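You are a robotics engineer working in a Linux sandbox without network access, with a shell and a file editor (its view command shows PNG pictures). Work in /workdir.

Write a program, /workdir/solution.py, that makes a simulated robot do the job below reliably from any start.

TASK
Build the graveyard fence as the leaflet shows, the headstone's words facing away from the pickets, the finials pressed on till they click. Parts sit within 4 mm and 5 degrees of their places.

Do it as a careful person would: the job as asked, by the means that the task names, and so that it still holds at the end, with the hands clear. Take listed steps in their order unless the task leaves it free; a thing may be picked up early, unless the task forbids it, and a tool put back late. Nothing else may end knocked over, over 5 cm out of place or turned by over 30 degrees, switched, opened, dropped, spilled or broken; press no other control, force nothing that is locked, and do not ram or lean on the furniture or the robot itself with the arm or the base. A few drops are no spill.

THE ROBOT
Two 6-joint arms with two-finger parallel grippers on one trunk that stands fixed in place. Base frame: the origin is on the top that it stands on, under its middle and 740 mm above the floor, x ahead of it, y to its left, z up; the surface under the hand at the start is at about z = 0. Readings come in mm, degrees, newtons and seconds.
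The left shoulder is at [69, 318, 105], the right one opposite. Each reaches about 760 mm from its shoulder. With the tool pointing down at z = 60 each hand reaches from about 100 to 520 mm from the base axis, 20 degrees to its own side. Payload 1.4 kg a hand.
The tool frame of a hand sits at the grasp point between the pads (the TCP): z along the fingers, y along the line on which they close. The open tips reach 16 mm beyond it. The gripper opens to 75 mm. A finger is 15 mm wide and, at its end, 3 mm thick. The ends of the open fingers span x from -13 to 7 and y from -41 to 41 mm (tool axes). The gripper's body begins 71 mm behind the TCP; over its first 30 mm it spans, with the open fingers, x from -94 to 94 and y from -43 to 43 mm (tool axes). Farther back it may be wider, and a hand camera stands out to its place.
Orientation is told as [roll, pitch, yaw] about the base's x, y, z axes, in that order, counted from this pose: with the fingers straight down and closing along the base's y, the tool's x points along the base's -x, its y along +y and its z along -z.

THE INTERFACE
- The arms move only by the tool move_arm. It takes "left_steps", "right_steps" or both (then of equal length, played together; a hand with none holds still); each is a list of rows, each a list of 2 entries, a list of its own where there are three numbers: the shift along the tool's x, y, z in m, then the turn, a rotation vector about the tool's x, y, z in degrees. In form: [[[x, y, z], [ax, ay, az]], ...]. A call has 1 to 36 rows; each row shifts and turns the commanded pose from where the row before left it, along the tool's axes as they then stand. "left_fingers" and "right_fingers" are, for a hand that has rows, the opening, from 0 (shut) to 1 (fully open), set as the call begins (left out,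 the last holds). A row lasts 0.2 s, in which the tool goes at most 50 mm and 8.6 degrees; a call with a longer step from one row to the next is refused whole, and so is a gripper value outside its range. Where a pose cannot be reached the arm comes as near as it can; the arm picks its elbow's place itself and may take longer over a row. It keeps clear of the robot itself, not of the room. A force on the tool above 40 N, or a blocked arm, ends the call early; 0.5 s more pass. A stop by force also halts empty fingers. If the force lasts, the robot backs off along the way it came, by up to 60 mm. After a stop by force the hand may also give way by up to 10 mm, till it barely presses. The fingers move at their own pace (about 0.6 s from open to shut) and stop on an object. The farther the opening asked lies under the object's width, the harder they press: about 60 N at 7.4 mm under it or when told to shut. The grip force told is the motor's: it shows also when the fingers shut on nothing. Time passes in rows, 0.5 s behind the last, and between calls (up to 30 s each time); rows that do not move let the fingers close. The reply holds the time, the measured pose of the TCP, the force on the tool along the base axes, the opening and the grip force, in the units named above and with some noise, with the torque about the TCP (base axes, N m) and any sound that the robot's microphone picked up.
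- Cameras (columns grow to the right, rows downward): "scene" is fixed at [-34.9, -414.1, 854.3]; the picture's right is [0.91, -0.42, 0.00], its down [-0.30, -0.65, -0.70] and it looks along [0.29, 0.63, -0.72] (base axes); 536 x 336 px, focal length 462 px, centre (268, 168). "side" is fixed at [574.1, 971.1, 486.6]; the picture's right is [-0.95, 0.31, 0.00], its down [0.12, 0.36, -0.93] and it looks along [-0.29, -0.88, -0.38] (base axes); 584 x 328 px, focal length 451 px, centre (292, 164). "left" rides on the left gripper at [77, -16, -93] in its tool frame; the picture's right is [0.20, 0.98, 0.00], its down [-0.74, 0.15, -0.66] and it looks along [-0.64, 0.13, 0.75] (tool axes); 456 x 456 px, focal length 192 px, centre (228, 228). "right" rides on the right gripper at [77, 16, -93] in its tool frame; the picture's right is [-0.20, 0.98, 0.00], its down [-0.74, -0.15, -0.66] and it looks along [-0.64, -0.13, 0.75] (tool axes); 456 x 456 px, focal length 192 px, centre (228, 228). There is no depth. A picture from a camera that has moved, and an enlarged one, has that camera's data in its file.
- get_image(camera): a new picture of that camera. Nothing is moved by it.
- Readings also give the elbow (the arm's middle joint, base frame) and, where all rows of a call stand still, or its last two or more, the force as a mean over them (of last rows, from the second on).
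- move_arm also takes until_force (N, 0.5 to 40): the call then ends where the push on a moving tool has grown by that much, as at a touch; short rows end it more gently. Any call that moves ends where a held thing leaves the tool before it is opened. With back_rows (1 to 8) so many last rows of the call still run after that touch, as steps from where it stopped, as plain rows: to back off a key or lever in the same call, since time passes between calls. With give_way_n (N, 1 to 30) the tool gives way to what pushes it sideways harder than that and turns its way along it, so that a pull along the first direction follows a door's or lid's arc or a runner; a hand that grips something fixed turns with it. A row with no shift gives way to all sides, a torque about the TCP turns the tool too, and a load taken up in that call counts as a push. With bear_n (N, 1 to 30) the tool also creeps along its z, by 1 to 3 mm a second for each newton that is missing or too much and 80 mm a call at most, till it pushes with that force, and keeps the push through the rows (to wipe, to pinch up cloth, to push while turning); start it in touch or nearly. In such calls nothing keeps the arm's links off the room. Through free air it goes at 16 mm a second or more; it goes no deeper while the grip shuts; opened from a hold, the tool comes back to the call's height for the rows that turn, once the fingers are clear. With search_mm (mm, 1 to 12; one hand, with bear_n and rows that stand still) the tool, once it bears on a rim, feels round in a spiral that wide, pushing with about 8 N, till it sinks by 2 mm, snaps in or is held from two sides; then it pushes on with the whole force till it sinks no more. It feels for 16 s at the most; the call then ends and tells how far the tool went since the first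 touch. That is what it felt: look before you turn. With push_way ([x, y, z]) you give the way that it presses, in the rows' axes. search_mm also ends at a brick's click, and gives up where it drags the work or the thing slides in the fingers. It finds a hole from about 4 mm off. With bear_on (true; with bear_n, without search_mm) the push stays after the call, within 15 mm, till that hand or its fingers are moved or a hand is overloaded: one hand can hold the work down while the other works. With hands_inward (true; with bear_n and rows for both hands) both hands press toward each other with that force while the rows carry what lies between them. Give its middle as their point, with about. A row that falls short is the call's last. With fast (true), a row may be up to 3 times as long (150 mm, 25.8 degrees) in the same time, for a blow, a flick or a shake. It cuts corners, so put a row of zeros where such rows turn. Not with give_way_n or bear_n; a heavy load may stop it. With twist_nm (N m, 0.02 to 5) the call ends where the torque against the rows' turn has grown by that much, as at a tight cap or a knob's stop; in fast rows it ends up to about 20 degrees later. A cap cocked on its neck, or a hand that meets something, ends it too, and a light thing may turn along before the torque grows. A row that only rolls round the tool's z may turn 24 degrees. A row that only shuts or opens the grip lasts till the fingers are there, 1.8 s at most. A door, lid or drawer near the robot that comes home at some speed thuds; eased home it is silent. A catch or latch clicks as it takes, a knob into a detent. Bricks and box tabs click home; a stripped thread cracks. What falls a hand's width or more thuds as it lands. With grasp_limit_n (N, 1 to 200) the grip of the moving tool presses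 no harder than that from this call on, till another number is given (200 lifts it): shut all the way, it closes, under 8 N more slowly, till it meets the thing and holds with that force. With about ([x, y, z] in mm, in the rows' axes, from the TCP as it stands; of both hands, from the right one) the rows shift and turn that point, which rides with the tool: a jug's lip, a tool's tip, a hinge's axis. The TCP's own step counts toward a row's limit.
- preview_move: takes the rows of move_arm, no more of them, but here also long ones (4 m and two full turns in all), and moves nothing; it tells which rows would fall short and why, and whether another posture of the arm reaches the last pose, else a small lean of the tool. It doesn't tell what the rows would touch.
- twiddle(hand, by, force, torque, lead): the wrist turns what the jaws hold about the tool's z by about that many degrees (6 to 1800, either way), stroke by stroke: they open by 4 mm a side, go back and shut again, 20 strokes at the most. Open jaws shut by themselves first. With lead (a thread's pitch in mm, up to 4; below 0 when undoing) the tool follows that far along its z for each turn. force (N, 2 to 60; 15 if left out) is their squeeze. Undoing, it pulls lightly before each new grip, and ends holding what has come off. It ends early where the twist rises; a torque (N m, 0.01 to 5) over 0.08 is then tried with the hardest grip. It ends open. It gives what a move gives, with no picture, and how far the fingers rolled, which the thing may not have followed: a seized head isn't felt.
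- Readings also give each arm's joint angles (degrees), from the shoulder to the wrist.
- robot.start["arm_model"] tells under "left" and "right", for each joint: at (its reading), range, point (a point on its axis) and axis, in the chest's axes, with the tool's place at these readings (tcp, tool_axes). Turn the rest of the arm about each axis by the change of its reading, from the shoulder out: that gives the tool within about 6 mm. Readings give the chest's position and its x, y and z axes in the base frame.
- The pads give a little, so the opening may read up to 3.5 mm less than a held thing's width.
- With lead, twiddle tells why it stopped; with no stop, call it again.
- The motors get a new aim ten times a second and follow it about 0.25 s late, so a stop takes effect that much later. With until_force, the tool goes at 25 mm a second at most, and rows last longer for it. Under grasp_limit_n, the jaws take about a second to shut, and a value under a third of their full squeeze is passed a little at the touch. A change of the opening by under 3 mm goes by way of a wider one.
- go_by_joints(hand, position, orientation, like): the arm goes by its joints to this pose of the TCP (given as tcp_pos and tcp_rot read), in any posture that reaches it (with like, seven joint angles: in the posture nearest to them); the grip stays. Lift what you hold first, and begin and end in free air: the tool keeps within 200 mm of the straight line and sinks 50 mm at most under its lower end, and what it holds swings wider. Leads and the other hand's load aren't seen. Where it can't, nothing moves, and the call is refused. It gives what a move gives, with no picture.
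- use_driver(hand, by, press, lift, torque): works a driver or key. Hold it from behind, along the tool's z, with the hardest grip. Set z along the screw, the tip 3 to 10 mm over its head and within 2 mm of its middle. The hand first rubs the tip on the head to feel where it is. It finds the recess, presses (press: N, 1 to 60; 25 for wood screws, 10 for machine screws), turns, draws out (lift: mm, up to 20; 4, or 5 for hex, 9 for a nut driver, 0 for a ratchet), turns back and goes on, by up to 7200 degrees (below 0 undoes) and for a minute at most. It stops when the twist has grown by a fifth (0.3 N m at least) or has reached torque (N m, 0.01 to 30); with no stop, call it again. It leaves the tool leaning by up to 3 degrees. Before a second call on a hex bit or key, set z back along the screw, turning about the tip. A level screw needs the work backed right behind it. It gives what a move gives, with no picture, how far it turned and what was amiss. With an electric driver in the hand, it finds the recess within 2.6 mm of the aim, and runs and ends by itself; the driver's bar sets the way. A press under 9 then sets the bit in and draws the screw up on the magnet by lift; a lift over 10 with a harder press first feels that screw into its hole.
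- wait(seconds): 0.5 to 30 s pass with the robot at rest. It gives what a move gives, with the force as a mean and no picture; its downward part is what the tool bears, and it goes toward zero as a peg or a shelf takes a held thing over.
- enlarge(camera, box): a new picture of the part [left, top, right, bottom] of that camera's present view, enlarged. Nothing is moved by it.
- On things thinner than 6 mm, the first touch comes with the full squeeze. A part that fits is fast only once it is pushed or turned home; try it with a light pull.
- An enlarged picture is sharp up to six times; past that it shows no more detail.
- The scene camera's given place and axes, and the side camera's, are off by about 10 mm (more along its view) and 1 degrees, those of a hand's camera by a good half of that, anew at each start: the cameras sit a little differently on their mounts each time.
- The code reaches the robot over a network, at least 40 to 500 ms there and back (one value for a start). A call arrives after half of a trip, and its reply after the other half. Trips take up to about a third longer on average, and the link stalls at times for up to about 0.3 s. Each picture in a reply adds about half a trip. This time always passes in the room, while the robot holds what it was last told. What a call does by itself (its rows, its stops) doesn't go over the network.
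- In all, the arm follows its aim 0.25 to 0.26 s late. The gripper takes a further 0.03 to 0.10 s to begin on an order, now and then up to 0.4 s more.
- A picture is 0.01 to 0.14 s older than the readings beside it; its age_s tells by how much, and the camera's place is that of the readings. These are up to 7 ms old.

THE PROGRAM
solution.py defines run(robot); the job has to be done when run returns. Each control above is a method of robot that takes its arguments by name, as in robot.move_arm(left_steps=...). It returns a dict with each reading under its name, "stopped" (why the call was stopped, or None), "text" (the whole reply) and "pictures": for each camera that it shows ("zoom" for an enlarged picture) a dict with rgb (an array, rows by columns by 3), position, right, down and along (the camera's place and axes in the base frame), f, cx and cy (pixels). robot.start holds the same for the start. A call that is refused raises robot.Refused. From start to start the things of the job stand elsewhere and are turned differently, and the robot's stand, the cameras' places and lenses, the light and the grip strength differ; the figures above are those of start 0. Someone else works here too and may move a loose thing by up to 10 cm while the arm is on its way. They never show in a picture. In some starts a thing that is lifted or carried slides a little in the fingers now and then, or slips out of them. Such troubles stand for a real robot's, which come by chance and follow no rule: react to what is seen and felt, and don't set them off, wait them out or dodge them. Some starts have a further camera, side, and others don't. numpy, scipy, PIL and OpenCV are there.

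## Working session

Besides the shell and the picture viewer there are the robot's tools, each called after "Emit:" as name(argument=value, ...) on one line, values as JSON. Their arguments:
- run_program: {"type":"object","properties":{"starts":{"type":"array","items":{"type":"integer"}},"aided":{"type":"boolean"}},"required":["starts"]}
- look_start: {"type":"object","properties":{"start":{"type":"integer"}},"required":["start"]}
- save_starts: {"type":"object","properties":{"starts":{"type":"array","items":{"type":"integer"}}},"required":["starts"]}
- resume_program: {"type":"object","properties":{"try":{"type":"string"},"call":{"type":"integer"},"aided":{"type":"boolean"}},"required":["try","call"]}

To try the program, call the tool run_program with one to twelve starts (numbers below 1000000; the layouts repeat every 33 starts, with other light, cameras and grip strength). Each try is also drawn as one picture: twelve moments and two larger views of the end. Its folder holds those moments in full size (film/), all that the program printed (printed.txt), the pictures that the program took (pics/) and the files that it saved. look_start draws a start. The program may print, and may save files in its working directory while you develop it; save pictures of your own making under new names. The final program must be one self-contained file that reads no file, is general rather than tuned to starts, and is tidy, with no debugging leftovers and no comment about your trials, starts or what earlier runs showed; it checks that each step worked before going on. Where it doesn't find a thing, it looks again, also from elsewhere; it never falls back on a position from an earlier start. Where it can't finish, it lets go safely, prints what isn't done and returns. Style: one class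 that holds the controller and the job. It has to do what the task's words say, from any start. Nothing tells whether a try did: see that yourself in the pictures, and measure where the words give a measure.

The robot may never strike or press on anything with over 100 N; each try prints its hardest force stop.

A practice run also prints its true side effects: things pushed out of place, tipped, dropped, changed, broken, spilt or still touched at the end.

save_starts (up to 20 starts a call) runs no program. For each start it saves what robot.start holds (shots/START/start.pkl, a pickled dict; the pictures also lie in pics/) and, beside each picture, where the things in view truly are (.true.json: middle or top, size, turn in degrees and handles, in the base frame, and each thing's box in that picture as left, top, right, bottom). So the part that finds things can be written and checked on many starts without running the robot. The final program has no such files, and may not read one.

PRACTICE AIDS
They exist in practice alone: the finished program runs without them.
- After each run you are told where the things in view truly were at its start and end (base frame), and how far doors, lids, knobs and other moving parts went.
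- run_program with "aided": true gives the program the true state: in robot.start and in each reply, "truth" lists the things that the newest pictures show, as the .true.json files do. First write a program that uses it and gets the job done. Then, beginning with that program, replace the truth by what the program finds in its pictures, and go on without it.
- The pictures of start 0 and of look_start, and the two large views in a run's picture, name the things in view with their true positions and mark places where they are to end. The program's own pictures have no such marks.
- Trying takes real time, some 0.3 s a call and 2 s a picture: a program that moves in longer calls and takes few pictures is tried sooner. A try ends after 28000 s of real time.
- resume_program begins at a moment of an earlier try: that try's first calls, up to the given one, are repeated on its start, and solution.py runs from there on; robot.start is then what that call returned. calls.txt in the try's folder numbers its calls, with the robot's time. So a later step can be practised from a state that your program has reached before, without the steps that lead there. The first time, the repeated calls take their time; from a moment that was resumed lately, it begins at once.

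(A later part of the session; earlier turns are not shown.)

```bash
cd /workdir && cat src/b_state.py src/c_find.py
```

```text
# ---------------------------------------------------------------- the kit

# The ways a thing can rest on the table, each with the turn after which it looks the same again.
# The first is how it is laid out; pickets and headstone are laid out in their holders.
RESTS = {
    "base": [(shift(), 360)],
    "block": [(shift(), 90)],
    "filled-holder": [(shift(), 180)],
    "leaflet": [(shift(), 360)],
    "tall": [(shift(-82, 0, 7.8) @ turn(1, 87.1), 360)],
    "short": [(shift(-67, 0, 7.8) @ turn(1, 87.1), 360)],
    "finial": [(shift(), 0), (shift(-22, 0, 13.5) @ turn(1, 97), 360)],
    "stone": [(shift(), 180), (shift(-38, 0, 7) @ turn(1, 90), 360),
              (shift(0, 38, 28) @ turn(0, 90), 360)],
    "rail": [(shift(), 180)],
}
LARGE = ["base", "block", "filled-holder", "rail"]
PICKETS = ["tall 0", "tall 1", "short 0", "short 1"]
FINIALS = ["finial 0", "finial 1", "finial 2", "finial 3"]
HOUSED = ["stone", *PICKETS]
PARTS = [*HOUSED, "rail", *FINIALS]


def grips(points, pad, headings, tilts, best, width, openings, cants=(0,), cost=0):
    """Ways to hold a part: the tool's pose on it, a cost, the width held and the opening. The
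    first point and the first opening are the best ones. A hand that is short of room may come
    canted to one side; the closing pads then tip the part into line."""
    choices = product(points, headings, tilts, openings, cants)
    return [{"pose": shift(*point) @ lean(heading, tilt) @ inv(shift(*pad)),
             "cant": shift(*pad) @ turn(0, cant) @ inv(shift(*pad)),
             "width": width, "opening": opening,
             "cost": cost + abs(tilt - best) / 5 + (openings[0] - opening) / 4 + abs(cant) / 2.5
             + np.linalg.norm(np.subtract(point, points[0])) / 10}
            for point, heading, tilt, opening, cant in choices]


def pinches(heights, pad, headings, width, openings, cost, cants=(0,)):
    """Fingertip grips for a part that lies on its side, with the hand either way round."""
    return [grip for best in (90, -90)
            for grip in grips([(0, 0, z) for z in heights], (0, 0, pad), headings,
                              best + span(35, 11.5), best, width, openings, cants, cost)]


PICKET_GRIPS = (grips([(0, 0, 119)], (-2, 0, 4), [0], (25, 35, 45), 40, 16, [42])
                + pinches((72, 116, 45, 20), 11, [0], 16, (42, 28), 3))
GRIPS = {
    "stone": grips([(0, 0, 54)], (-2, 0, 3), (-90, 90), (-15, 0, 15, 30, 45), 15, 14, [40])
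    + grips([(0, 0, 50)], (-2, 0, 8), (-90, 90), (-75, -60, -45, 60), 15, 14, [40], cost=3)
    + pinches((40, 50, 22), 11.5, (0, 180), 56, [75], 4)
    + pinches([40], 14, (0, 180), 56, [70], 9, (0, -8, 8)),
    "tall": PICKET_GRIPS,
    "short": PICKET_GRIPS,
    "rail": grips([(0, y, 8) for y in (0, -30, 30, -60, 60, -90, 90, -108, 108)], (0, 0, 10.5),
                  [90], (-10, 0, 8, 14, 20, 28), 10, 32, (58, 45)),
    "finial": grips([(0, 0, 12)], (0, 0, 8), [0], (-20, -10, 0, 10, 18, 26, 34, 45), 24, 23,
                    (46, 35))
    + grips([(0, 0, 16)], (0, 0, 7), [0], (-10, 0, 10, 20), 20, 23, [39], (-16, -8, 8, 16))
    + grips([(0, 0, 28)], (-1, 0, 7), [0], (45, 55), -5, 20.4, (46, 35))
    + grips([(0, 0, 14)], (0, 0, 12), [0], (30, 40, 50), 20, 23, [34], cost=8)
    + pinches([10], 8, [0], 23, [46], 7) + pinches([10], 11.5, [0], 23, [35], 11),
}
SYMMETRY = {"stone": 360, "tall": 15, "short": 15, "rail": 180, "finial": 15}  # turns that fit too
ENTRY = {"stone": 13.5, "tall": 32, "short": 32, "rail": 67, "finial": 14}  # how far each goes in
PROBE = {"stone": 0.3, "tall": 1.3, "short": 1.3, "rail": 1.3, "finial": 1.1}  # step of a new aim
EASY = {"stone": 5, "tall": 5, "short": 5, "rail": 0, "finial": 16}  # score of a plan with room
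RISE, HOVER = 55, 22  # the straight way above a part, and above the mouth of a seat
RELEASE = 16  # how far the fingers open to let go
FIXTURES = ("base", "block", "holder", "filled-holder")  # fastened to the table
BEARERS = ("base", "block", "holder", "rail", "shoulder")  # a fallen part may lie on these
LOOKALIKE = {"tall": "short", "short": "tall"}
TABLE = lattice(np.arange(-20, 641, 20), np.arange(-300, 701, 20), [15])  # where things are sought
STRIPS = {"leaflet 0": shift(y=250), "leaflet 1": shift(y=-450)}  # the table's far side, by halves
STRIP = lattice(np.arange(460, 701, 20), span(300, 20), [15])
UP = np.array([0, 0, 1.0])

# Keeping clear.
TRAVEL_ROOM = 18
MARGINS, SELF_MARGIN = {"leaflet": 6, "mast": 3}, 3  # further room, and room for the own arm
HEIGHT = {"left": 63, "right": 105}  # above the loose things on each arm's side
PARKING = {"left": (135, 110, 85, 60), "right": (-60, -90, -120)}  # headings from the arm's foot
SHOULDERS = [(side, "shoulder") for side in HAND]

# Judging pictures.
LIKELY, CLEAR = 0.47, 0.62  # marks from which a find is looked at closely, and believed
FIRM, LOST = 0.72, 0.5  # shares of the fixtures' outlines: a camera rightly and wrongly placed
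PRESENT, EXACT = 0.55, 0.78  # shares of a thing's outline: it is there, and fit to steer by

# Doubts: standard deviations of a shift and a turn, or of the six joints.
CAMERA_DOUBT = (8, 8, 18, 0.8, 0.8, 0.8)
ARM_DOUBTS = {"foot": (22, 22, 5, 1, 1, 1.5), "zero": (1.3, 1.3, 1.3, 2.6, 1.8, 2.4),
              "sag": (0, 2, 3, 5, 5, 0), "gain": (0.003, 0.01, 0.01, 0.005, 0.005, 0.002)}
PLAY = np.array([0.15, 0.08, 0.06, 0.1, 0.15, 0.2])  # slack in the joints
WANDER = np.array([0.7, 0.7, 0.7, 0.15, 0.15, 0.15])  # error of the tool that goes with posture
ON_TABLE = (4, 4, 0.2, 0.1, 0.1, 4)  # a thing just found standing on the table
NUDGED = (1, 1, 0.2, 0.5, 0.5, 1)  # a thing that may have been touched
IN_HAND = (0.6, 0.05, 0.6, 0.1, 0.5, 0.1)  # a held part, from one look to the next
SLIPPED = (4, 0.3, 4, 1, 6, 1)  # a held part that is not seen where it was


def firmness(marks):
    """The share of the fixtures' outlines that was found in a picture, and their length in it."""
    share, count = np.array([marks.get(name, (0, 0)) for name in FIXTURES]).T
    return share @ count / max(count.sum(), 1), count.sum()


class FenceBuilder:
    """The controller and the job."""

    def __init__(self, robot):
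        self.robot, self.reply = robot, robot.start
        self.random = np.random.default_rng(0)
        self.last_seen, self.seats, self.clicked, self.misses = {}, {}, set(), Counter()
        self.held, self.grip, self.words_known = None, None, False
        self.lens = {name: develop(p, name) for name, p in robot.start["pictures"].items()}
        self.fixed = [name for name in self.lens if name not in HAND]
        self.joints, self.command, self.trim, self.told_mount, self.width = {}, {}, {}, {}, {}
        for side in HAND:
            tool = read_tool(robot.start, side)
            self.joints[side] = self.command[side] = solve_joints(side, inv(FOOT[side]) @ tool)
            self.trim[side], self.width[side] = np.zeros(6), robot.start[side + "_width"]
            self.told_mount[side] = inv(tool) @ camera_pose(self.lens[side])
        self.begin_estimate()
        self.parking = {}
        for self.side in ("right", "left"):
            self.parking[self.side] = self.choose_parking()

    # ------------------------------------------------------------ the estimate

    def begin_estimate(self):
        """Forgets all that was seen, and takes the cameras and the arms to be as they are told."""
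        self.state, self.index, self.doubt = {}, {}, np.zeros((0, 0))
        self.things, self.calibrated = {}, set()
        for camera in self.fixed:
            self.declare(camera, camera_pose(self.lens[camera]), CAMERA_DOUBT)
        for side in HAND:
            self.declare((side, "mount"), self.told_mount[side], (4, 4, 9, 0.4, 0.4, 0.4))
            for key, doubt in dict(ARM_DOUBTS, play=PLAY, wander=WANDER).items():
                value = {"foot": FOOT[side], "sag": SAG}.get(key, np.zeros(6))
                self.declare((side, key), value, doubt)

    def mistrust(self, camera):
        """Adds doubt about where a camera is."""
        blocks = {(camera, key): np.multiply(doubt, 0.6) for key, doubt in ARM_DOUBTS.items()}
        for name, doubt in (blocks if camera in HAND else {camera: CAMERA_DOUBT}).items():
            self.doubt[self.index[name], self.index[name]] += np.diag(np.square(doubt))

    def declare(self, name, value, doubt):
        """Starts one block of the filter anew. It is a pose or a vector of six."""
        if name not in self.index:
            self.index[name] = slice(len(self.doubt), len(self.doubt) + 6)
            self.doubt = np.pad(self.doubt, (0, 6))
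        at = self.index[name]
        self.state[name] = value
        self.doubt[at] = self.doubt[:, at] = 0
        self.doubt[at, at] = np.diag((np.zeros(6) + doubt) ** 2)

    def loosen(self, name, doubt):
        """Adds doubt about a thing's pose, told along the axes of the table or of the hand."""
        axes, at = np.kron(np.eye(2), self.state[name][:3, :3]), self.index[name]
        if name == self.held:  # it turns about the pads, not about its own foot
            axes[3:, :3] = np.radians(np.cross(np.eye(3), self.state[name][:3, 3])) @ axes[:3, :3]
        self.doubt[at, at] += axes.T @ np.diag(np.square(doubt)) @ axes

    def put(self, name, place, doubt):
        """Enters a thing at this pose: in the room or, if it is held, in the hand."""
        self.things[name] = name.split()[0]
        self.declare(name, place, 0)
        self.loosen(name, doubt)

    def fade(self, name, keep, doubt):
        """Lets an error that goes with the posture be partly forgotten."""
        at, keep = self.index[name], np.zeros(6) + keep
        self.state[name] = self.state[name] * keep
        self.doubt[at] *= keep[:, None]
        self.doubt[:, at] *= keep
        self.doubt[at, at] += np.diag((1 - keep ** 2) * doubt ** 2)

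    def joint_error(self, side, joints):
        """True angles less read ones, and how that depends on the filter's blocks."""
        frames = chain(side, joints)
        axes, points = joint_lines(side, frames)
        lever = np.cross(axes, points - carry(frames[5], [45, 0, 0]))[..., 2] / 1000
        terms = {"zero": 1, "play": 1, "sag": np.moveaxis(lever, 0, -1), "gain": joints - POSTURE}
        return sum(self.state[side, key] * term for key, term in terms.items()), terms

    def frames(self, side, joints=None):
        """Where the links and the tool truly are at these readings (or at the present ones)."""
        joints = self.joints[side] if joints is None else joints
        frames = self.state[side, "foot"] @ chain(side, joints + self.joint_error(side, joints)[0])
        frames[6] = frames[6] @ twist(self.state[side, "wander"])
        return frames

    def joints_for(self, tool, margin=2.5):
        """The readings at which the tool truly has this pose; None if it is out of reach."""
        side = self.side
        true = solve_joints(side, inv(self.state[side, "foot"]) @ tool
                            @ twist(-self.state[side, "wander"]))
        if true is None:
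            return None
        joints = true - self.joint_error(side, true - self.state[side, "zero"])[0]
        return joints if min((joints - LOWEST).min(), (HIGHEST - joints).min()) > margin else None

    def tool(self):
        return self.frames(self.side)[6]

    def place(self, name):
        return self.tool() @ self.state[name] if name == self.held else self.state[name]

    def middle(self, name):
        return carry(self.place(name), SHAPES[name.split()[0]]["middle"])

    def skin(self, name):
        return carry(self.place(name), SHAPES[self.things[name]]["skin"])

    def eye(self, camera):
        if camera in HAND:
            return self.frames(camera)[6] @ self.state[camera, "mount"]
        return self.state[camera]

    def arm_bodies(self, side, joints=None, width=None):
        """An arm's limbs at these readings and this opening: name -> (shape, pose)."""
        frames = self.frames(side, joints)
        half = (self.width[side] if width is None else width) / 2
        hand = {"palm": shift(), "camera": turn(2, 12 * HAND[side]),
                "finger+": shift(y=half), "finger-": shift(y=-half)}
        places = dict(zip(LIMBS, frames), **{kind: frames[6] @ at for kind, at in hand.items()})
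        return {(side, kind): (kind, place) for kind, place in places.items()}

    def bodies(self):
        """All that is known to be in the room: name -> (shape, pose)."""
        out = {name: (kind, self.place(name)) for name, kind in self.things.items()}
        out["mast"] = "mast", shift(*(self.state["left", "foot"] - FOOT["left"])[:2, 3])
        return {**out, **self.arm_bodies("left"), **self.arm_bodies("right")}

    def sway(self, name):
        """How a camera or a body moves in the room (shift at the origin, turn) with the state."""
        out = np.zeros((6, len(self.doubt)))

        def rides_on(block, place):
            axes, spin = place[:3, :3], np.radians(place[:3, :3])
            out[:, self.index[block]] = np.block([[axes, np.cross(place[:3, 3], spin.T).T],
                                                  [0 * axes, spin]])

        side = self.side if name == self.held else name[0] if isinstance(name, tuple) else name
        if side in HAND:
            frames = self.frames(side)
            axes, points = joint_lines(side, frames)
            screws = np.radians(np.c_[np.cross(points, axes), axes].T)
            for key, term in self.joint_error(side, self.joints[side])[1].items():
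                out[:, self.index[side, key]] = screws * term
            rides_on((side, "foot"), self.state[side, "foot"])
            rides_on((side, "wander"), frames[6])
        if name in HAND:
            rides_on((name, "mount"), self.eye(name))
        elif name in self.state:
            rides_on(name, self.place(name))
        return out

    # ------------------------------------------------------------ seeing

    def snap(self, camera, around=None, border=8):
        """A new picture, enlarged round the given points if there are any."""
        lens, frame = self.lens[camera], None
        if around is not None:
            pixels = project(lens, carry(inv(self.eye(camera)), around))
            low = np.clip(pixels.min(0) - border, 0, lens["size"])
            high = np.clip(pixels.max(0) + border, 0, lens["size"])
            half = lens["size"] / 2 * max(((high - low) / lens["size"]).max(), 1 / 5.5)
            centre = np.clip((low + high) / 2, half, lens["size"] - half)
            if half[0] < 0.42 * lens["size"][0]:
                frame = [round(v) for v in np.r_[centre - half, centre + half]]
        if frame:
            picture = self.robot.enlarge(camera=camera, box=frame)["pictures"]["zoom"]
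        else:
            picture = self.robot.get_image(camera=camera)["pictures"][camera]
        if camera in HAND:
            tool = camera_pose(picture) @ inv(self.told_mount[camera])
            self.joints[camera] = solve_joints(camera, inv(FOOT[camera]) @ tool)
< truncated lines 279-529 >
...LIKE else RESTS[kind][:1]
            guesses = (place for score, place in self.sweep(picture, kind, rests, cells)
                       if score > 0.25 and place[0, 3] > -65 and not self.crowded(kind, place, -4))
            guesses = list(islice(guesses, 12)) + self.sockets(kind)
            rated, refuted = [self.rate(picture, wanted[0], place) for place in guesses], []
            self.note("   rated", kind, sorted([r[1:] for r in self.rated if r[1] > 0.35], key=lambda r: -r[0])[:4]); self.rated.clear()  #D
            for mark, place in best_first(rated):
                if (not wanted or mark < LIKELY or self.crowded(kind, place, -3, unlike)
                        or sum(np.linalg.norm(place[:3, 3] - at) < 12 for at in refuted) > 1):
                    continue
                if self.admit(picture, wanted[0], place):
                    wanted.pop(0)
                else:
                    refuted.append(place[:3, 3])

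    def find_leaflets(self, picture):
        """Looks for the leaflet in each half of the table's far side, so as to keep clear of it.
        Only the scene camera is sure to face the printed side."""
        for name, strip in STRIPS.items():
            if name not in self.things and picture["camera"] == "scene":
                found = self.sweep(picture, "leaflet", RESTS["leaflet"], carry(strip, STRIP))
                guesses = [place for score, place in found if score > 0.25
                           and place[0, 3] > 400 and abs(place[1, 3] - strip[1, 3]) < 330]
                rated = [self.rate(picture, name, place) for place in guesses[:8]]
                for _, place in best_first(rated)[:1]:
                    self.admit(picture, name, place)

    def sockets(self, kind):
        """The poses in which the block, the holder or the fence itself may keep such a part."""
        out = [self.seat(name) for name in self.seats
               if name.split()[0] == kind and name in self.last_seen and name not in self.things]
        if kind in ("tall", "short") and "block" in self.things:
            out += [self.state["block"] @ shift(x, y, 6) for x, y in SOCKETS]
        if kind == "stone" and "holder" in self.things:
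            out.append(self.state["holder"] @ shift(z=6))
        return out

    def lookout(self, cells, face=UP):
        """Joint angles from which the hand's camera sees the most of these cells, best first;
        face is the normal of the surface that they lie in."""
        foot, found = self.state[self.side, "foot"][:3, 3], []
        bodies = {name: body for name, body in self.bodies().items() if name[0] != self.side}
        lowest = max(150, self.floor() + 30)
        for spread in np.linspace(0, 1, 600):  # the easy postures are tried first
            target = cells[self.random.integers(len(cells))]
            heading = bearing(target - foot) + self.random.normal(0, 40 + 60 * spread)
            tilt, height, slant = self.random.uniform((0, lowest, 5 - 10 * spread), (35, 290, 30))
            ahead = (height + 75 - target[2]) * np.tan(np.radians(tilt + slant)) - 77 - 1.3 * tilt
            joints = self.joints_for(shift(*target[:2], height) @ turn(2, heading) @ shift(-ahead)
                                     @ lean(0, tilt), 5)
            if len(found) == 40:
                break
            if joints is not None and self.room(joints[None], 75, (), 63)[0] > 30:
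                eye = self.frames(self.side, joints)[6] @ self.state[self.side, "mount"]
                seen = self.in_sight(self.lens[self.side], cells,
                                     {**bodies, **self.arm_bodies(self.side, joints)}, eye=eye)
                sight = cells - eye[:3, 3]
                seen &= (np.linalg.norm(sight, axis=1) < 450) & (np.abs(unit(sight) @ face) > 0.35)
                found.append((seen.mean() - effort(joints - self.joints[self.side]) / 2000,
                              joints, seen))
        return [(joints, seen) for _, joints, seen in best_first(found) if seen.any()]

    def hand_views(self, cells, count, face=UP):
        """Pictures from the hand, taken from one place after another till the cells are covered."""
        for _ in range(count):
            for joints, seen in self.lookout(cells, face)[:5] if len(cells) else ():
                if self.travel([joints], 75):
                    cells = cells[~seen]
                    yield self.snap(self.side)
                    break

    def views(self, cells, count, face=UP):
        """Pictures of these cells, each with its share of them: the fixed cameras' come first."""
        tiles = ((cells - cells.min(0)) // 340) @ [1, 10, 0]
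        for camera in self.fixed:
            eye = self.eye(camera)
            shown = (in_frame(self.lens[camera], carry(inv(eye), cells))
                     & (np.abs(unit(cells - eye[:3, 3]) @ face) > 0.2))
            for tile in np.unique(tiles):
                part = cells[(tiles == tile) & shown]
                if len(part):
                    yield self.snap(camera, np.r_[part, part + [0, 0, 70]]), part
        for picture in self.hand_views(cells, count, face):
            near = np.linalg.norm(cells - self.eye(self.side)[:3, 3], axis=1) < 520
            yield picture, cells[near]

    def search(self, names, cells=TABLE, count=8):
        """Looks for those of these things that are missing, till all are found."""
        views = self.views(cells, count)
        while not all(name in self.things for name in names):
            picture, part = next(views, (None, None))
            if picture is None:
                return False
            self.orient(picture)
            self.detect(picture, names, part)
        return True

    def unexplained(self, picture):
        """A picture with all that is known blanked out; of the things on which a part may come
        to lie, only the edges."""
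        eye, (width, height), bodies = picture["eye"], picture["size"], self.bodies()
        rows, columns = np.arange(1, height, 3), np.arange(1, width, 3)
        rays = (lattice(rows, columns)[:, ::-1] - [picture["cx"], picture["cy"]]) / picture["f"]
        far, mask = carry(eye, 2000 * np.c_[rays, np.ones(len(rays))]), np.ones(len(rays), np.uint8)
        for name, (kind, place) in bodies.items():
            if kind not in BEARERS and name != (picture["camera"], "camera"):
                mask[hidden(far, eye[:3, 3], kind, place, 10 if kind == "leaflet" else 3)] = 0
        mask = cv2.resize(mask.reshape(len(rows), -1), (width, height))
        for name, edges in self.outlines(picture, self.landmarks()).items():
            points = carry(inv(eye) @ bodies[name][1], edges[:, POINT])
            for pixel, depth in zip(project(picture, points).round().astype(int), points[:, 2]):
                cv2.circle(mask, pixel.tolist(), max(2, round(3 * picture["f"] / depth)), 0, -1)
        return dict(picture, mask=mask > 0, fields={})

    def leads(self, picture, name, cells):
        """The poses at which a picture seems to show a part that may have fallen. A guess that
        lies inside something is raised toward the camera."""
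        kind, eye, guesses = name.split()[0], picture["eye"], []
        cells = cells[in_frame(picture, carry(inv(eye), cells), 0)]
        for score, place in self.sweep(self.unexplained(picture), kind, RESTS[kind], cells)[:12]:
            rises = np.outer(np.arange(0, 100, 4), unit(eye[:3, 3] - place[:3, 3]))
            free = (shift(*rise) @ place for rise in rises if score > 0.25)
            guesses += islice((at for at in free if not self.crowded(kind, at, -3, SHOULDERS)), 1)
        out = []
        for mark, place in best_first([self.rate(picture, name, place) for place in guesses]):
            middle = carry(place, SHAPES[kind]["middle"][None, None])
            if mark > LIKELY and all(gap(middle, kind, other)[0] > 0 for other in out):
                out.append(place)
                self.note("   lead", picture["camera"], round(float(mark), 2), middle[0, 0], place[:3, 2] * 100)  #D
        return out[:2]

    def triangulate(self, pictures, kind, lead, frame):
        """The pose that two pictures agree on, of those that look like the lead in the first.
        The frame has its z along the first line of sight, and the part's length in its yz plane."""
        moves = lattice([0], span(30, 2.5), span(25, 2.5)) @ frame[:3, :3].T
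        skin, found = SHAPES[kind]["skin"][::4], []
        for depth, angle in product((0, -50, -100, -150), span(120, 4)):
            place = frame @ shift(z=depth) @ turn(0, angle) @ inv(frame) @ lead
            one, other = (self.likeness(picture, kind, place, moves, 2.5) for picture in pictures)
            points = carry(place, skin) + moves[:, None]
            moved = np.linalg.norm(points - carry(lead, skin), axis=2).mean(1)
            scores = ((np.minimum(one, other) + one + other) / 3 - (points[..., 2].min(1) < -3)
                      - np.minimum(moved / 150, 0.06 + moved / 2000))
            best = scores.argmax()
            found.append((scores[best], lead if moved[best] < 4 else shift(*moves[best]) @ place))
        self.note("   both", pictures[1]["camera"], [(round(float(s), 2), carry(p, SHAPES[kind]["middle"]).round(), (p[:3, 2] * 100).round()) for s, p in best_first(found)[:1]])  #D
        return next((place for score, place in best_first(found)[:30]
                     if score > 0.15 and not self.crowded(kind, place, -4, SHOULDERS)), None)

    def track(self, name, cells=TABLE, count=8):
        """Looks for a part that may lie anyhow. One picture leaves open how far off and how steep
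        it is; a second one from elsewhere settles that."""
        kind = name.split()[0]
        body = SHAPES[kind]
        for first, part in self.views(cells, count):
            self.orient(first)
            self.detect(first, [name], part[:0])
            if name in self.things:
                return True
            blanked = self.unexplained(first)
            for lead in self.leads(first, name, part):
                middle = carry(lead, body["middle"])
                sight = unit(middle - first["eye"][:3, 3])
                face = unit(np.cross(lead[:3, np.argmax(body["high"] - body["low"])], sight))
                frame = pose(np.c_[face, np.cross(sight, face), sight], middle)
                points = np.concatenate([carry(lead, body["skin"][::5]) - k * sight
                                         for k in (0, 20, 50, 110)])
                for second, _ in self.views(points, 2, face):
                    self.orient(second)
                    place = self.triangulate([blanked, self.unexplained(second)], kind, lead, frame)
                    if place is not None and self.admit(second, name, place):
                        return True
        return False

    def read_words(self):
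        """Turns the headstone's frame so that its words lie on the side of -x."""
        patch = lattice([7.5], span(19, 1), np.arange(28, 60))
        beside = carry(self.state["stone"], lattice((-9, 9), (-28, 28), (20, 60)))
        for picture, _ in self.views(beside, 3, self.state["stone"][:3, 0]):
            self.loosen("stone", NUDGED)
            share = self.orient(picture).get("stone", [0])[0]
            sight = unit(carry(inv(self.state["stone"]), picture["eye"][:3, 3]) - [0, 0, 44])
            points = carry(self.state["stone"], patch * [np.sign(sight[0]), 1, 1])
            others = {name: body for name, body in self.bodies().items() if name != "stone"}
            if share > 0.6 and abs(sight[0]) > 0.2 and self.in_sight(picture, points, others).all():
                pixels = project(picture, carry(inv(picture["eye"]), points))[None]
                dark, usual = np.percentile(sample(picture["layers"], pixels)[..., 0], (6, 70))
                lettered, blank = dark < 0.8 * usual, dark > 0.9 * usual
                self.note("words", picture["camera"], sight, round(dark / usual, 2))  #D
                if lettered or blank:
                    if lettered == (sight[0] > 0):
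                        self.put("stone", self.state["stone"] @ turn(2, 180), NUDGED)
                    self.words_known = True
                    return
        self.forget("stone")
        raise RuntimeError("the headstone's words can't be seen")

    def survey(self):
        """Finds the kit, and brings the cameras and the working arm into line with it."""
        for self.side in ("right", "left"):
            self.park()
        self.begin_estimate()
        for side in HAND:
            self.calibrate_mount(self.lens[side])
        for camera in self.fixed:
            picture = self.snap(camera)
            self.orient(picture)
            self.detect(picture, LARGE)
            self.find_leaflets(picture)
        if not self.search(["base", "block"]):
            raise RuntimeError("the base or the picket block was not found")
        cells = np.concatenate([self.around(self.middle("block"), 70) + z * UP for z in (0, 105)])
        self.search(PICKETS, cells, 0)
        self.anchor()
        self.calibrate_arm()
        self.state["right", "foot"] = self.bodies()["mast"][1] @ FOOT["right"]
        self.park()
        for camera in self.fixed:
            picture = self.snap(camera)
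            self.orient(picture)
            self.find_leaflets(picture)
        if not self.search(PICKETS, cells):
            raise RuntimeError("the pickets can't be told apart")
        self.park()
        self.search(LARGE + FINIALS)
        if self.things.pop("filled-holder", None):
            self.put("holder", self.state["filled-holder"], NUDGED)
            self.put("stone", self.state["filled-holder"] @ shift(z=6), NUDGED)
        return True

    def anchor(self):
        """From here on all is told relative to the base. The other things, set level, and the
        fixed cameras are to be measured anew."""
        for name in self.landmarks():
            place = shift(*self.state[name][:3, 3]) @ turn(2, bearing(self.state[name][:, 0]))
            self.declare(name, place, 0 if name == "base" else ON_TABLE)
        for camera in self.fixed:
            self.declare(camera, self.state[camera], CAMERA_DOUBT)

    def calibrate_arm(self):
        """Looks at the base from the hand, which tells the filter the arm's errors."""
        good = 0
        for y in (-110, 130, 0) * 3:
            cells = self.around(carry(self.state["base"], [0, y, 0]), 130)
            for picture in self.hand_views(cells, 1):
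                share, count = firmness(self.orient(picture, least=FIRM))
                good += share > FIRM and count > 150
            if good == 3:
                self.calibrated.add(self.side)
                return
        raise RuntimeError(f"the {self.side} hand's camera does not find the base")

    @staticmethod
    def around(point, radius):
        """The table's cells near a point."""
        return TABLE[np.linalg.norm(TABLE[:, :2] - point[:2], axis=1) < radius]
```

```bash
cd /workdir && cat src/b_state.py src/c_find.py | sed -n 278,530p
```

```text
            self.joints[camera] = solve_joints(camera, inv(FOOT[camera]) @ tool)
        return dict(develop(picture, camera), eye=self.eye(camera))

    def in_sight(self, picture, points, bodies, owners=None, eye=None):
        """Which points show in a picture. A body hides its own points without a margin."""
        camera = picture["camera"]
        eye = self.eye(camera) if eye is None else eye
        seen = in_frame(picture, carry(inv(eye), points))
        for number, (name, (kind, place)) in enumerate(bodies.items()):
            if name != (camera, "camera") and seen.any():
                grow = 0.8 if name in self.things or name[0] == camera else 3.0
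                if owners is not None:
                    grow = np.where(owners[seen] == number, -0.3, grow)
                seen[seen] = ~hidden(points[seen], eye[:3, 3], kind, place, grow)
        return seen

    def outlines(self, picture, names):
        """The edge samples of these bodies that should show in a picture, a few pixels apart."""
        bodies, eye, edges = self.bodies(), self.eye(picture["camera"]), {}
        for name in names:
            kind, place = bodies[name]
            rows = facing(kind, carry(inv(place), eye[:3, 3]))
            cells = project(picture, carry(inv(eye) @ place, rows[:, POINT])) // 2.5
            edges[name] = rows[np.unique(cells @ [1, 4099], return_index=True)[1]]
        numbers = [list(bodies).index(name) for name in names]
        owners = np.repeat(numbers, [len(edges[name]) for name in names])
        points = np.concatenate([carry(bodies[n][1], edges[n][:, POINT]) for n in names])
        seen = self.in_sight(picture, points, bodies, owners)
        black = np.array([kind in BLACK for kind, _ in bodies.values()])[owners]
        beyond = points + 600 * unit(points - eye[:3, 3])
        for number, (kind, place) in enumerate(bodies.values()):
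            backdrop = kind if kind in BLACK else kind + " holes"
            asked = seen & black & (owners != number)
            if backdrop in SHAPES and asked.any():  # black on black shows no edge
                seen[asked] = ~hidden(beyond[asked], eye[:3, 3], backdrop, place, 2.0)
        edges = {name: edges[name][seen[owners == k]] for name, k in zip(names, numbers)}
        return {name: rows for name, rows in edges.items() if len(rows) >= 10}

    def fit(self, pictures, names, seed=None):
        """Corrects the state by the outlines of these bodies. Tells for each what share of its
        samples lies on an edge, and how many there are. seed maps a body to a first guess of
        where the pictures show it."""
        prior, size = dict(self.state), len(self.doubt)
        step, first_eyes = np.zeros(size), [self.eye(picture["camera"]) for picture in pictures]
        for round_, limit in enumerate(((0, 0) if seed else ()) + (9, 6, 4, 3, 2.5)):
            if round_ in (0, 2, 4):
                shown = [self.outlines(picture, names) for picture in pictures]
                sways = {n: self.sway(n) for n in set(names) | {p["camera"] for p in pictures}}
            bodies, tally = self.bodies(), {}
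            weight, pull = np.zeros((size, size)), np.zeros(size)
            for picture, edges, first_eye in zip(pictures, shown, first_eyes):
                eye = self.eye(picture["camera"])
                for name, rows in edges.items():
                    if not limit and name not in seed:
                        continue
                    view = inv(eye) @ bodies[name][1]
                    pixels, normals = trace(picture, view, rows)
                    local = carry(view, rows[:, POINT])
                    scale = picture["f"] / local[:, 2:]
                    slope = np.c_[normals, -(normals * local[:, :2]).sum(1) / local[:, 2]]
                    slope = scale * slope @ eye[:3, :3].T
                    slope = np.c_[slope, np.cross(carry(eye, local), slope)]
                    link = sways[name] - sways[picture["camera"]]
                    grain = max(1.0, 0.4 * float(np.median(scale)))
                    if limit:
                        unsure = (slope @ (link @ self.doubt @ link.T) * slope).sum(1).mean()
                        reach = np.clip(3 * np.sqrt(abs(unsure)), 2.5 * grain, limit * grain)
                        off, power = nearest_edges(picture, pixels, normals, rows[:, TONE], reach)
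                        trust = np.minimum(power / 0.08, 1) / (1 + (3 * off / reach) ** 2)
                        hits = (power > 0) & (np.abs(off) < grain)
                        tally[name] = tally.get(name, 0) + np.array([hits.sum(), len(rows)])
                    else:
                        guess = trace(picture, inv(first_eye) @ seed[name], rows)[0]
                        off, trust = ((guess - pixels) * normals).sum(1), np.ones(len(rows))
                    trust = trust / (0.8 * grain) ** 2 / max(1, len(rows) / 150)
                    weight += link.T @ (slope.T * trust @ slope) @ link
                    pull += link.T @ (slope.T @ (trust * off))
            doubt = np.linalg.solve(np.eye(size) + self.doubt @ weight, self.doubt)
            step = doubt @ (pull + weight @ step)
            for name, at in self.index.items():
                value = prior[name]
                self.state[name] = value + step[at] if value.ndim == 1 else value @ twist(step[at])
        self.doubt = (doubt + doubt.T) / 2
        return {name: (hits / count, count) for name, (hits, count) in tally.items()}

    def landmarks(self):
        """The things by which a camera finds its place, the base first."""
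        return sorted(name for name, kind in self.things.items() if kind != "leaflet")

    def absorb(self, pictures, names=None, seed=None, least=LOST, doubtful=()):
        """Fits these things (or all), leaving out those that are not where they were thought.
        With less than the least share of the fixtures' outlines found, nothing is taken in."""
        names = self.landmarks() if names is None else names
        state, doubt = dict(self.state), self.doubt.copy()
        marks = self.fit(pictures, names, seed)
        share, count = firmness(marks)
        guides = set(self.things) - {"base", self.held, *doubtful}
        good = [name for name in marks if (share > least or count < 100)
                and marks[name][0] > (EXACT if name in guides else PRESENT)]
        if len(good) < len(marks):
            self.state, self.doubt = state, doubt
            if good:
                marks.update(self.fit(pictures, good, seed))
        for picture in pictures:
            picture["eye"] = self.eye(picture["camera"])
        self.show(pictures, marks)  #D
        return marks

    def align(self, pictures, names, pivot, steps, blur=2.0):
        """A seed for fit: of the given steps about a pivot, the one that lays these bodies
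        together best on the pictures' edges."""
        moves, bodies = pivot @ twist(steps) @ inv(pivot), self.bodies()
        scores = -0.03 * np.linalg.norm(steps / (np.abs(steps).max(0) + 1e-9), axis=1)
        for picture in pictures:
            back = inv(self.eye(picture["camera"]))
            rows = [np.c_[carry(bodies[name][1], edges[:, POINT]),
                          trace(picture, back @ bodies[name][1], edges)[1], edges[:, TONE]]
                    for name, edges in self.outlines(picture, names).items()]
            if rows:
                rows = self.random.permutation(np.concatenate(rows))[:200]
                scores += min(1, len(rows) / 60) * np.concatenate([
                    agreement(picture, carry(batch, rows[:, :3]), rows[:, 3:5], rows[:, 5], blur)
                    for batch in np.array_split(back @ moves, len(moves) // 2000 + 1)])
        return {name: moves[scores.argmax()] @ bodies[name][1] for name in names}

    def calibrate_mount(self, picture):
        """Finds how a hand's camera sits, from the outline of the open fingers."""
        side = picture["camera"]
        fingers = [(side, "finger+"), (side, "finger-")]
        steps = lattice(span(11, 1), span(11, 1), span(26, 2), [0], [0], [0])
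        self.absorb([picture], fingers, self.align([picture], fingers, self.eye(side), steps))

    def sighting(self, picture, names, aside):
        """A seed for fit from a search over the camera's pose, as wide as that is in doubt."""
        link = (self.sway(picture["camera"]) - self.sway(names[0]))[3:]
        unsure = np.degrees(np.sqrt(np.trace(link @ self.doubt @ link.T)))
        if unsure < 0.9:
            return None
        step, across = np.degrees(2.7 / picture["f"]), span(aside, max(20, aside / 2))
        pan, roll = span(min(2.5 * unsure, 15 * step), step), span(min(1.5 * unsure, 7.5), 2.5)
        steps = lattice(across, across, span(min(4 * unsure, 24), 12), pan, pan, roll)
        return self.align([picture], names, self.eye(picture["camera"]), steps)

    def orient(self, picture, doubtful=(), least=LOST):
        """Takes in a picture whose camera may be far from where it is thought to be. Where the
        fixtures don't fit, the camera is doubted more and sought more widely."""
        names = [name for name in self.landmarks() if name != self.held and name not in doubtful]
        if not names:
            return {}
        state, doubt, outcomes = dict(self.state), self.doubt.copy(), []
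        for aside, bonus, enough in ((0, 0.12, FIRM), (20, 0, least), (60, 0, least)):
            marks = self.absorb([picture], names, self.sighting(picture, names, aside), least)
            share, count = firmness(marks)
            outcomes.append((share * min(1, count / 100) + bonus, marks, self.state, self.doubt))
            if share > enough or count < 100:
                break
            self.state, self.doubt = dict(state), doubt.copy()
            self.mistrust(picture["camera"])
        if len(outcomes) > 1: self.note("WIDE", picture["camera"], [round(float(firmness(o[1])[0]), 2) for o in outcomes], count)  #D
        _, marks, self.state, self.doubt = best_first(outcomes)[0]
        picture["eye"] = self.eye(picture["camera"])
        return marks

    # ------------------------------------------------------------ finding things

    def likeness(self, picture, kind, place, moves, pitch):
        """How much a picture looks like a shape at a pose, for each of these shifts of it."""
        eye = picture["eye"]
        view = inv(eye) @ place
        rows = facing(kind, inv(view)[:3, 3])
        rows = rows[self.random.permutation(len(rows))[:100]]
        rows = rows[~hidden(carry(place, rows[:, POINT]), eye[:3, 3], kind, place, -0.3)][:70]
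        if len(rows) < 10:
            return np.zeros(len(moves))
        blur = float(np.clip(round(0.9 * pitch * picture["f"] / max(view[2, 3], 50)) / 2, 1, 4))
        points = (np.array(carry(view, rows[:, POINT]).T[:, None], np.float32, order="C")
                  + np.array((moves @ eye[:3, :3]).T[:, :, None], np.float32, order="C"))
        return agreement(picture, np.moveaxis(points, 0, -1), trace(picture, view, rows)[1],
                         rows[:, TONE], blur)

    def sweep(self, picture, kind, rests, cells):
        """The poses on the table, near these cells, where a picture looks most like a shape."""
        radius, found = np.linalg.norm(SHAPES[kind]["high"] - SHAPES[kind]["middle"]), []
        pitch = np.clip(radius / 22, 2.5, 10)
        size = np.clip(2 * radius, 50, picture["eye"][2, 3] / 4)
        moves = lattice(*[np.arange(-size / 2, size / 2, pitch)] * 2, [0])
        for x, y in np.unique((cells[:, :2] / size).round(), axis=0) * size:
            for rest, period in rests:
                count = max(1, round(np.radians(period) * radius / (1.8 * pitch)))
                for heading in np.arange(count) * period / count:
                    place = shift(x, y) @ turn(2, heading) @ rest
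                    if kind != "leaflet" or place[0, 0] > 0.8:  # a leaflet faces the robot
                        scores = self.likeness(picture, kind, place, moves, pitch)
                        found.append((scores.max(), shift(*moves[scores.argmax()]) @ place))
        return best_first(found)

    def crowded(self, kind, place, room, ignore=()):
        """Whether a shape at this pose would come nearer than room to something that stands."""
        points = carry(place, np.vstack([SHAPES[kind]["skin"], SHAPES[kind]["middle"]]))[None]
        return any(gap(points, *body)[0] < room for name, body in self.bodies().items()
                   if name not in ignore and name in (*self.things, *SHOULDERS, "mast"))

    def rate(self, picture, name, place):
        """How clearly a picture shows a thing near this pose, and at which pose."""
        state, before = dict(self.state), self.doubt.copy()
        self.put(name, place, self.first_doubt(name, place))
        share, count = self.fit([picture], [name]).get(name, (0, 1))
        mark, rows = 0, self.outlines(picture, [name]).get(name)
        view, place = inv(self.eye(picture["camera"])) @ self.state[name], self.state[name]
        if rows is not None:
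            match = agreement(picture, carry(view, rows[:, POINT]), trace(picture, view, rows)[1],
                              rows[:, TONE], float(np.clip(round(picture["f"] / view[2, 3]), 1, 2)))
            mark = (share + match) / 2 - 1 / np.sqrt(count)
            self.rated.append((name, round(float(mark), 2), round(float(match), 2), round(float(share), 2), int(count), *self.state[name][:2, 3].round().astype(int).tolist()))  #D
        del self.things[name]
        self.state.update(state)
        self.doubt = np.pad(before, (0, len(self.doubt) - len(before)))
        return mark, place

    @staticmethod
    def first_doubt(name, place):
        """The doubt about a thing that has just been spotted at this pose."""
        if name.startswith("leaflet"):
            return 12, 12, 4, 1, 2, 4
        return ON_TABLE if place[2, 2] > 0.99 else (4, 4, 1.5, 3, 3, 5)

    def admit(self, picture, name, place):
        """Enters a thing near this pose if a close-up bears it out, and tells whether it did."""
        kind, bar = name.split()[0], CLEAR
        if kind in GRIPS:
            frame = np.r_[SHAPES[kind]["skin"], lattice(*[(-40, 40)] * 2, (0, 50))]
            picture = self.snap(picture["camera"], carry(place, frame))
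        guesses = [place]
        if place[2, 2] < 0.5:  # lying down, it may be the other way round
            guesses.append(place @ shift(z=SHAPES[kind]["high"][2]) @ turn(0, 180))
        mark, place = best_first([self.rate(picture, name, guess) for guess in guesses])[0]
        if kind in LOOKALIKE and sum(LOOKALIKE[kind] == k for k in self.things.values()) < 2:
            bar = max(bar, self.rate(picture, LOOKALIKE[kind], place)[0] + 0.08)
        self.note("   close", *self.rated[-2:]); self.rated.clear()  #D
        if mark > bar:
            self.put(name, place, self.first_doubt(kind, place))
            self.fit([picture], [name])
            self.note("found", name, picture["camera"], round(mark, 2), self.middle(name), self.state[name][:3, 2] * 100)  #D
        return mark > bar

    def detect(self, picture, names, cells=TABLE):
        """Looks in one picture for missing things that stand as they are laid out."""
        cells = cells[in_frame(picture, carry(inv(picture["eye"]), cells), 0)]
        for kind in dict.fromkeys(name.split()[0] for name in names if name not in self.things):
            wanted = [n for n in names if n.split()[0] == kind and n not in self.things]
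            unlike = [name for name in self.things if self.things[name] != kind]
            rests = [] if kind in LOOKALIKE else RESTS[kind][:1]
            guesses = (place for score, place in self.sweep(picture, kind, rests, cells)
```

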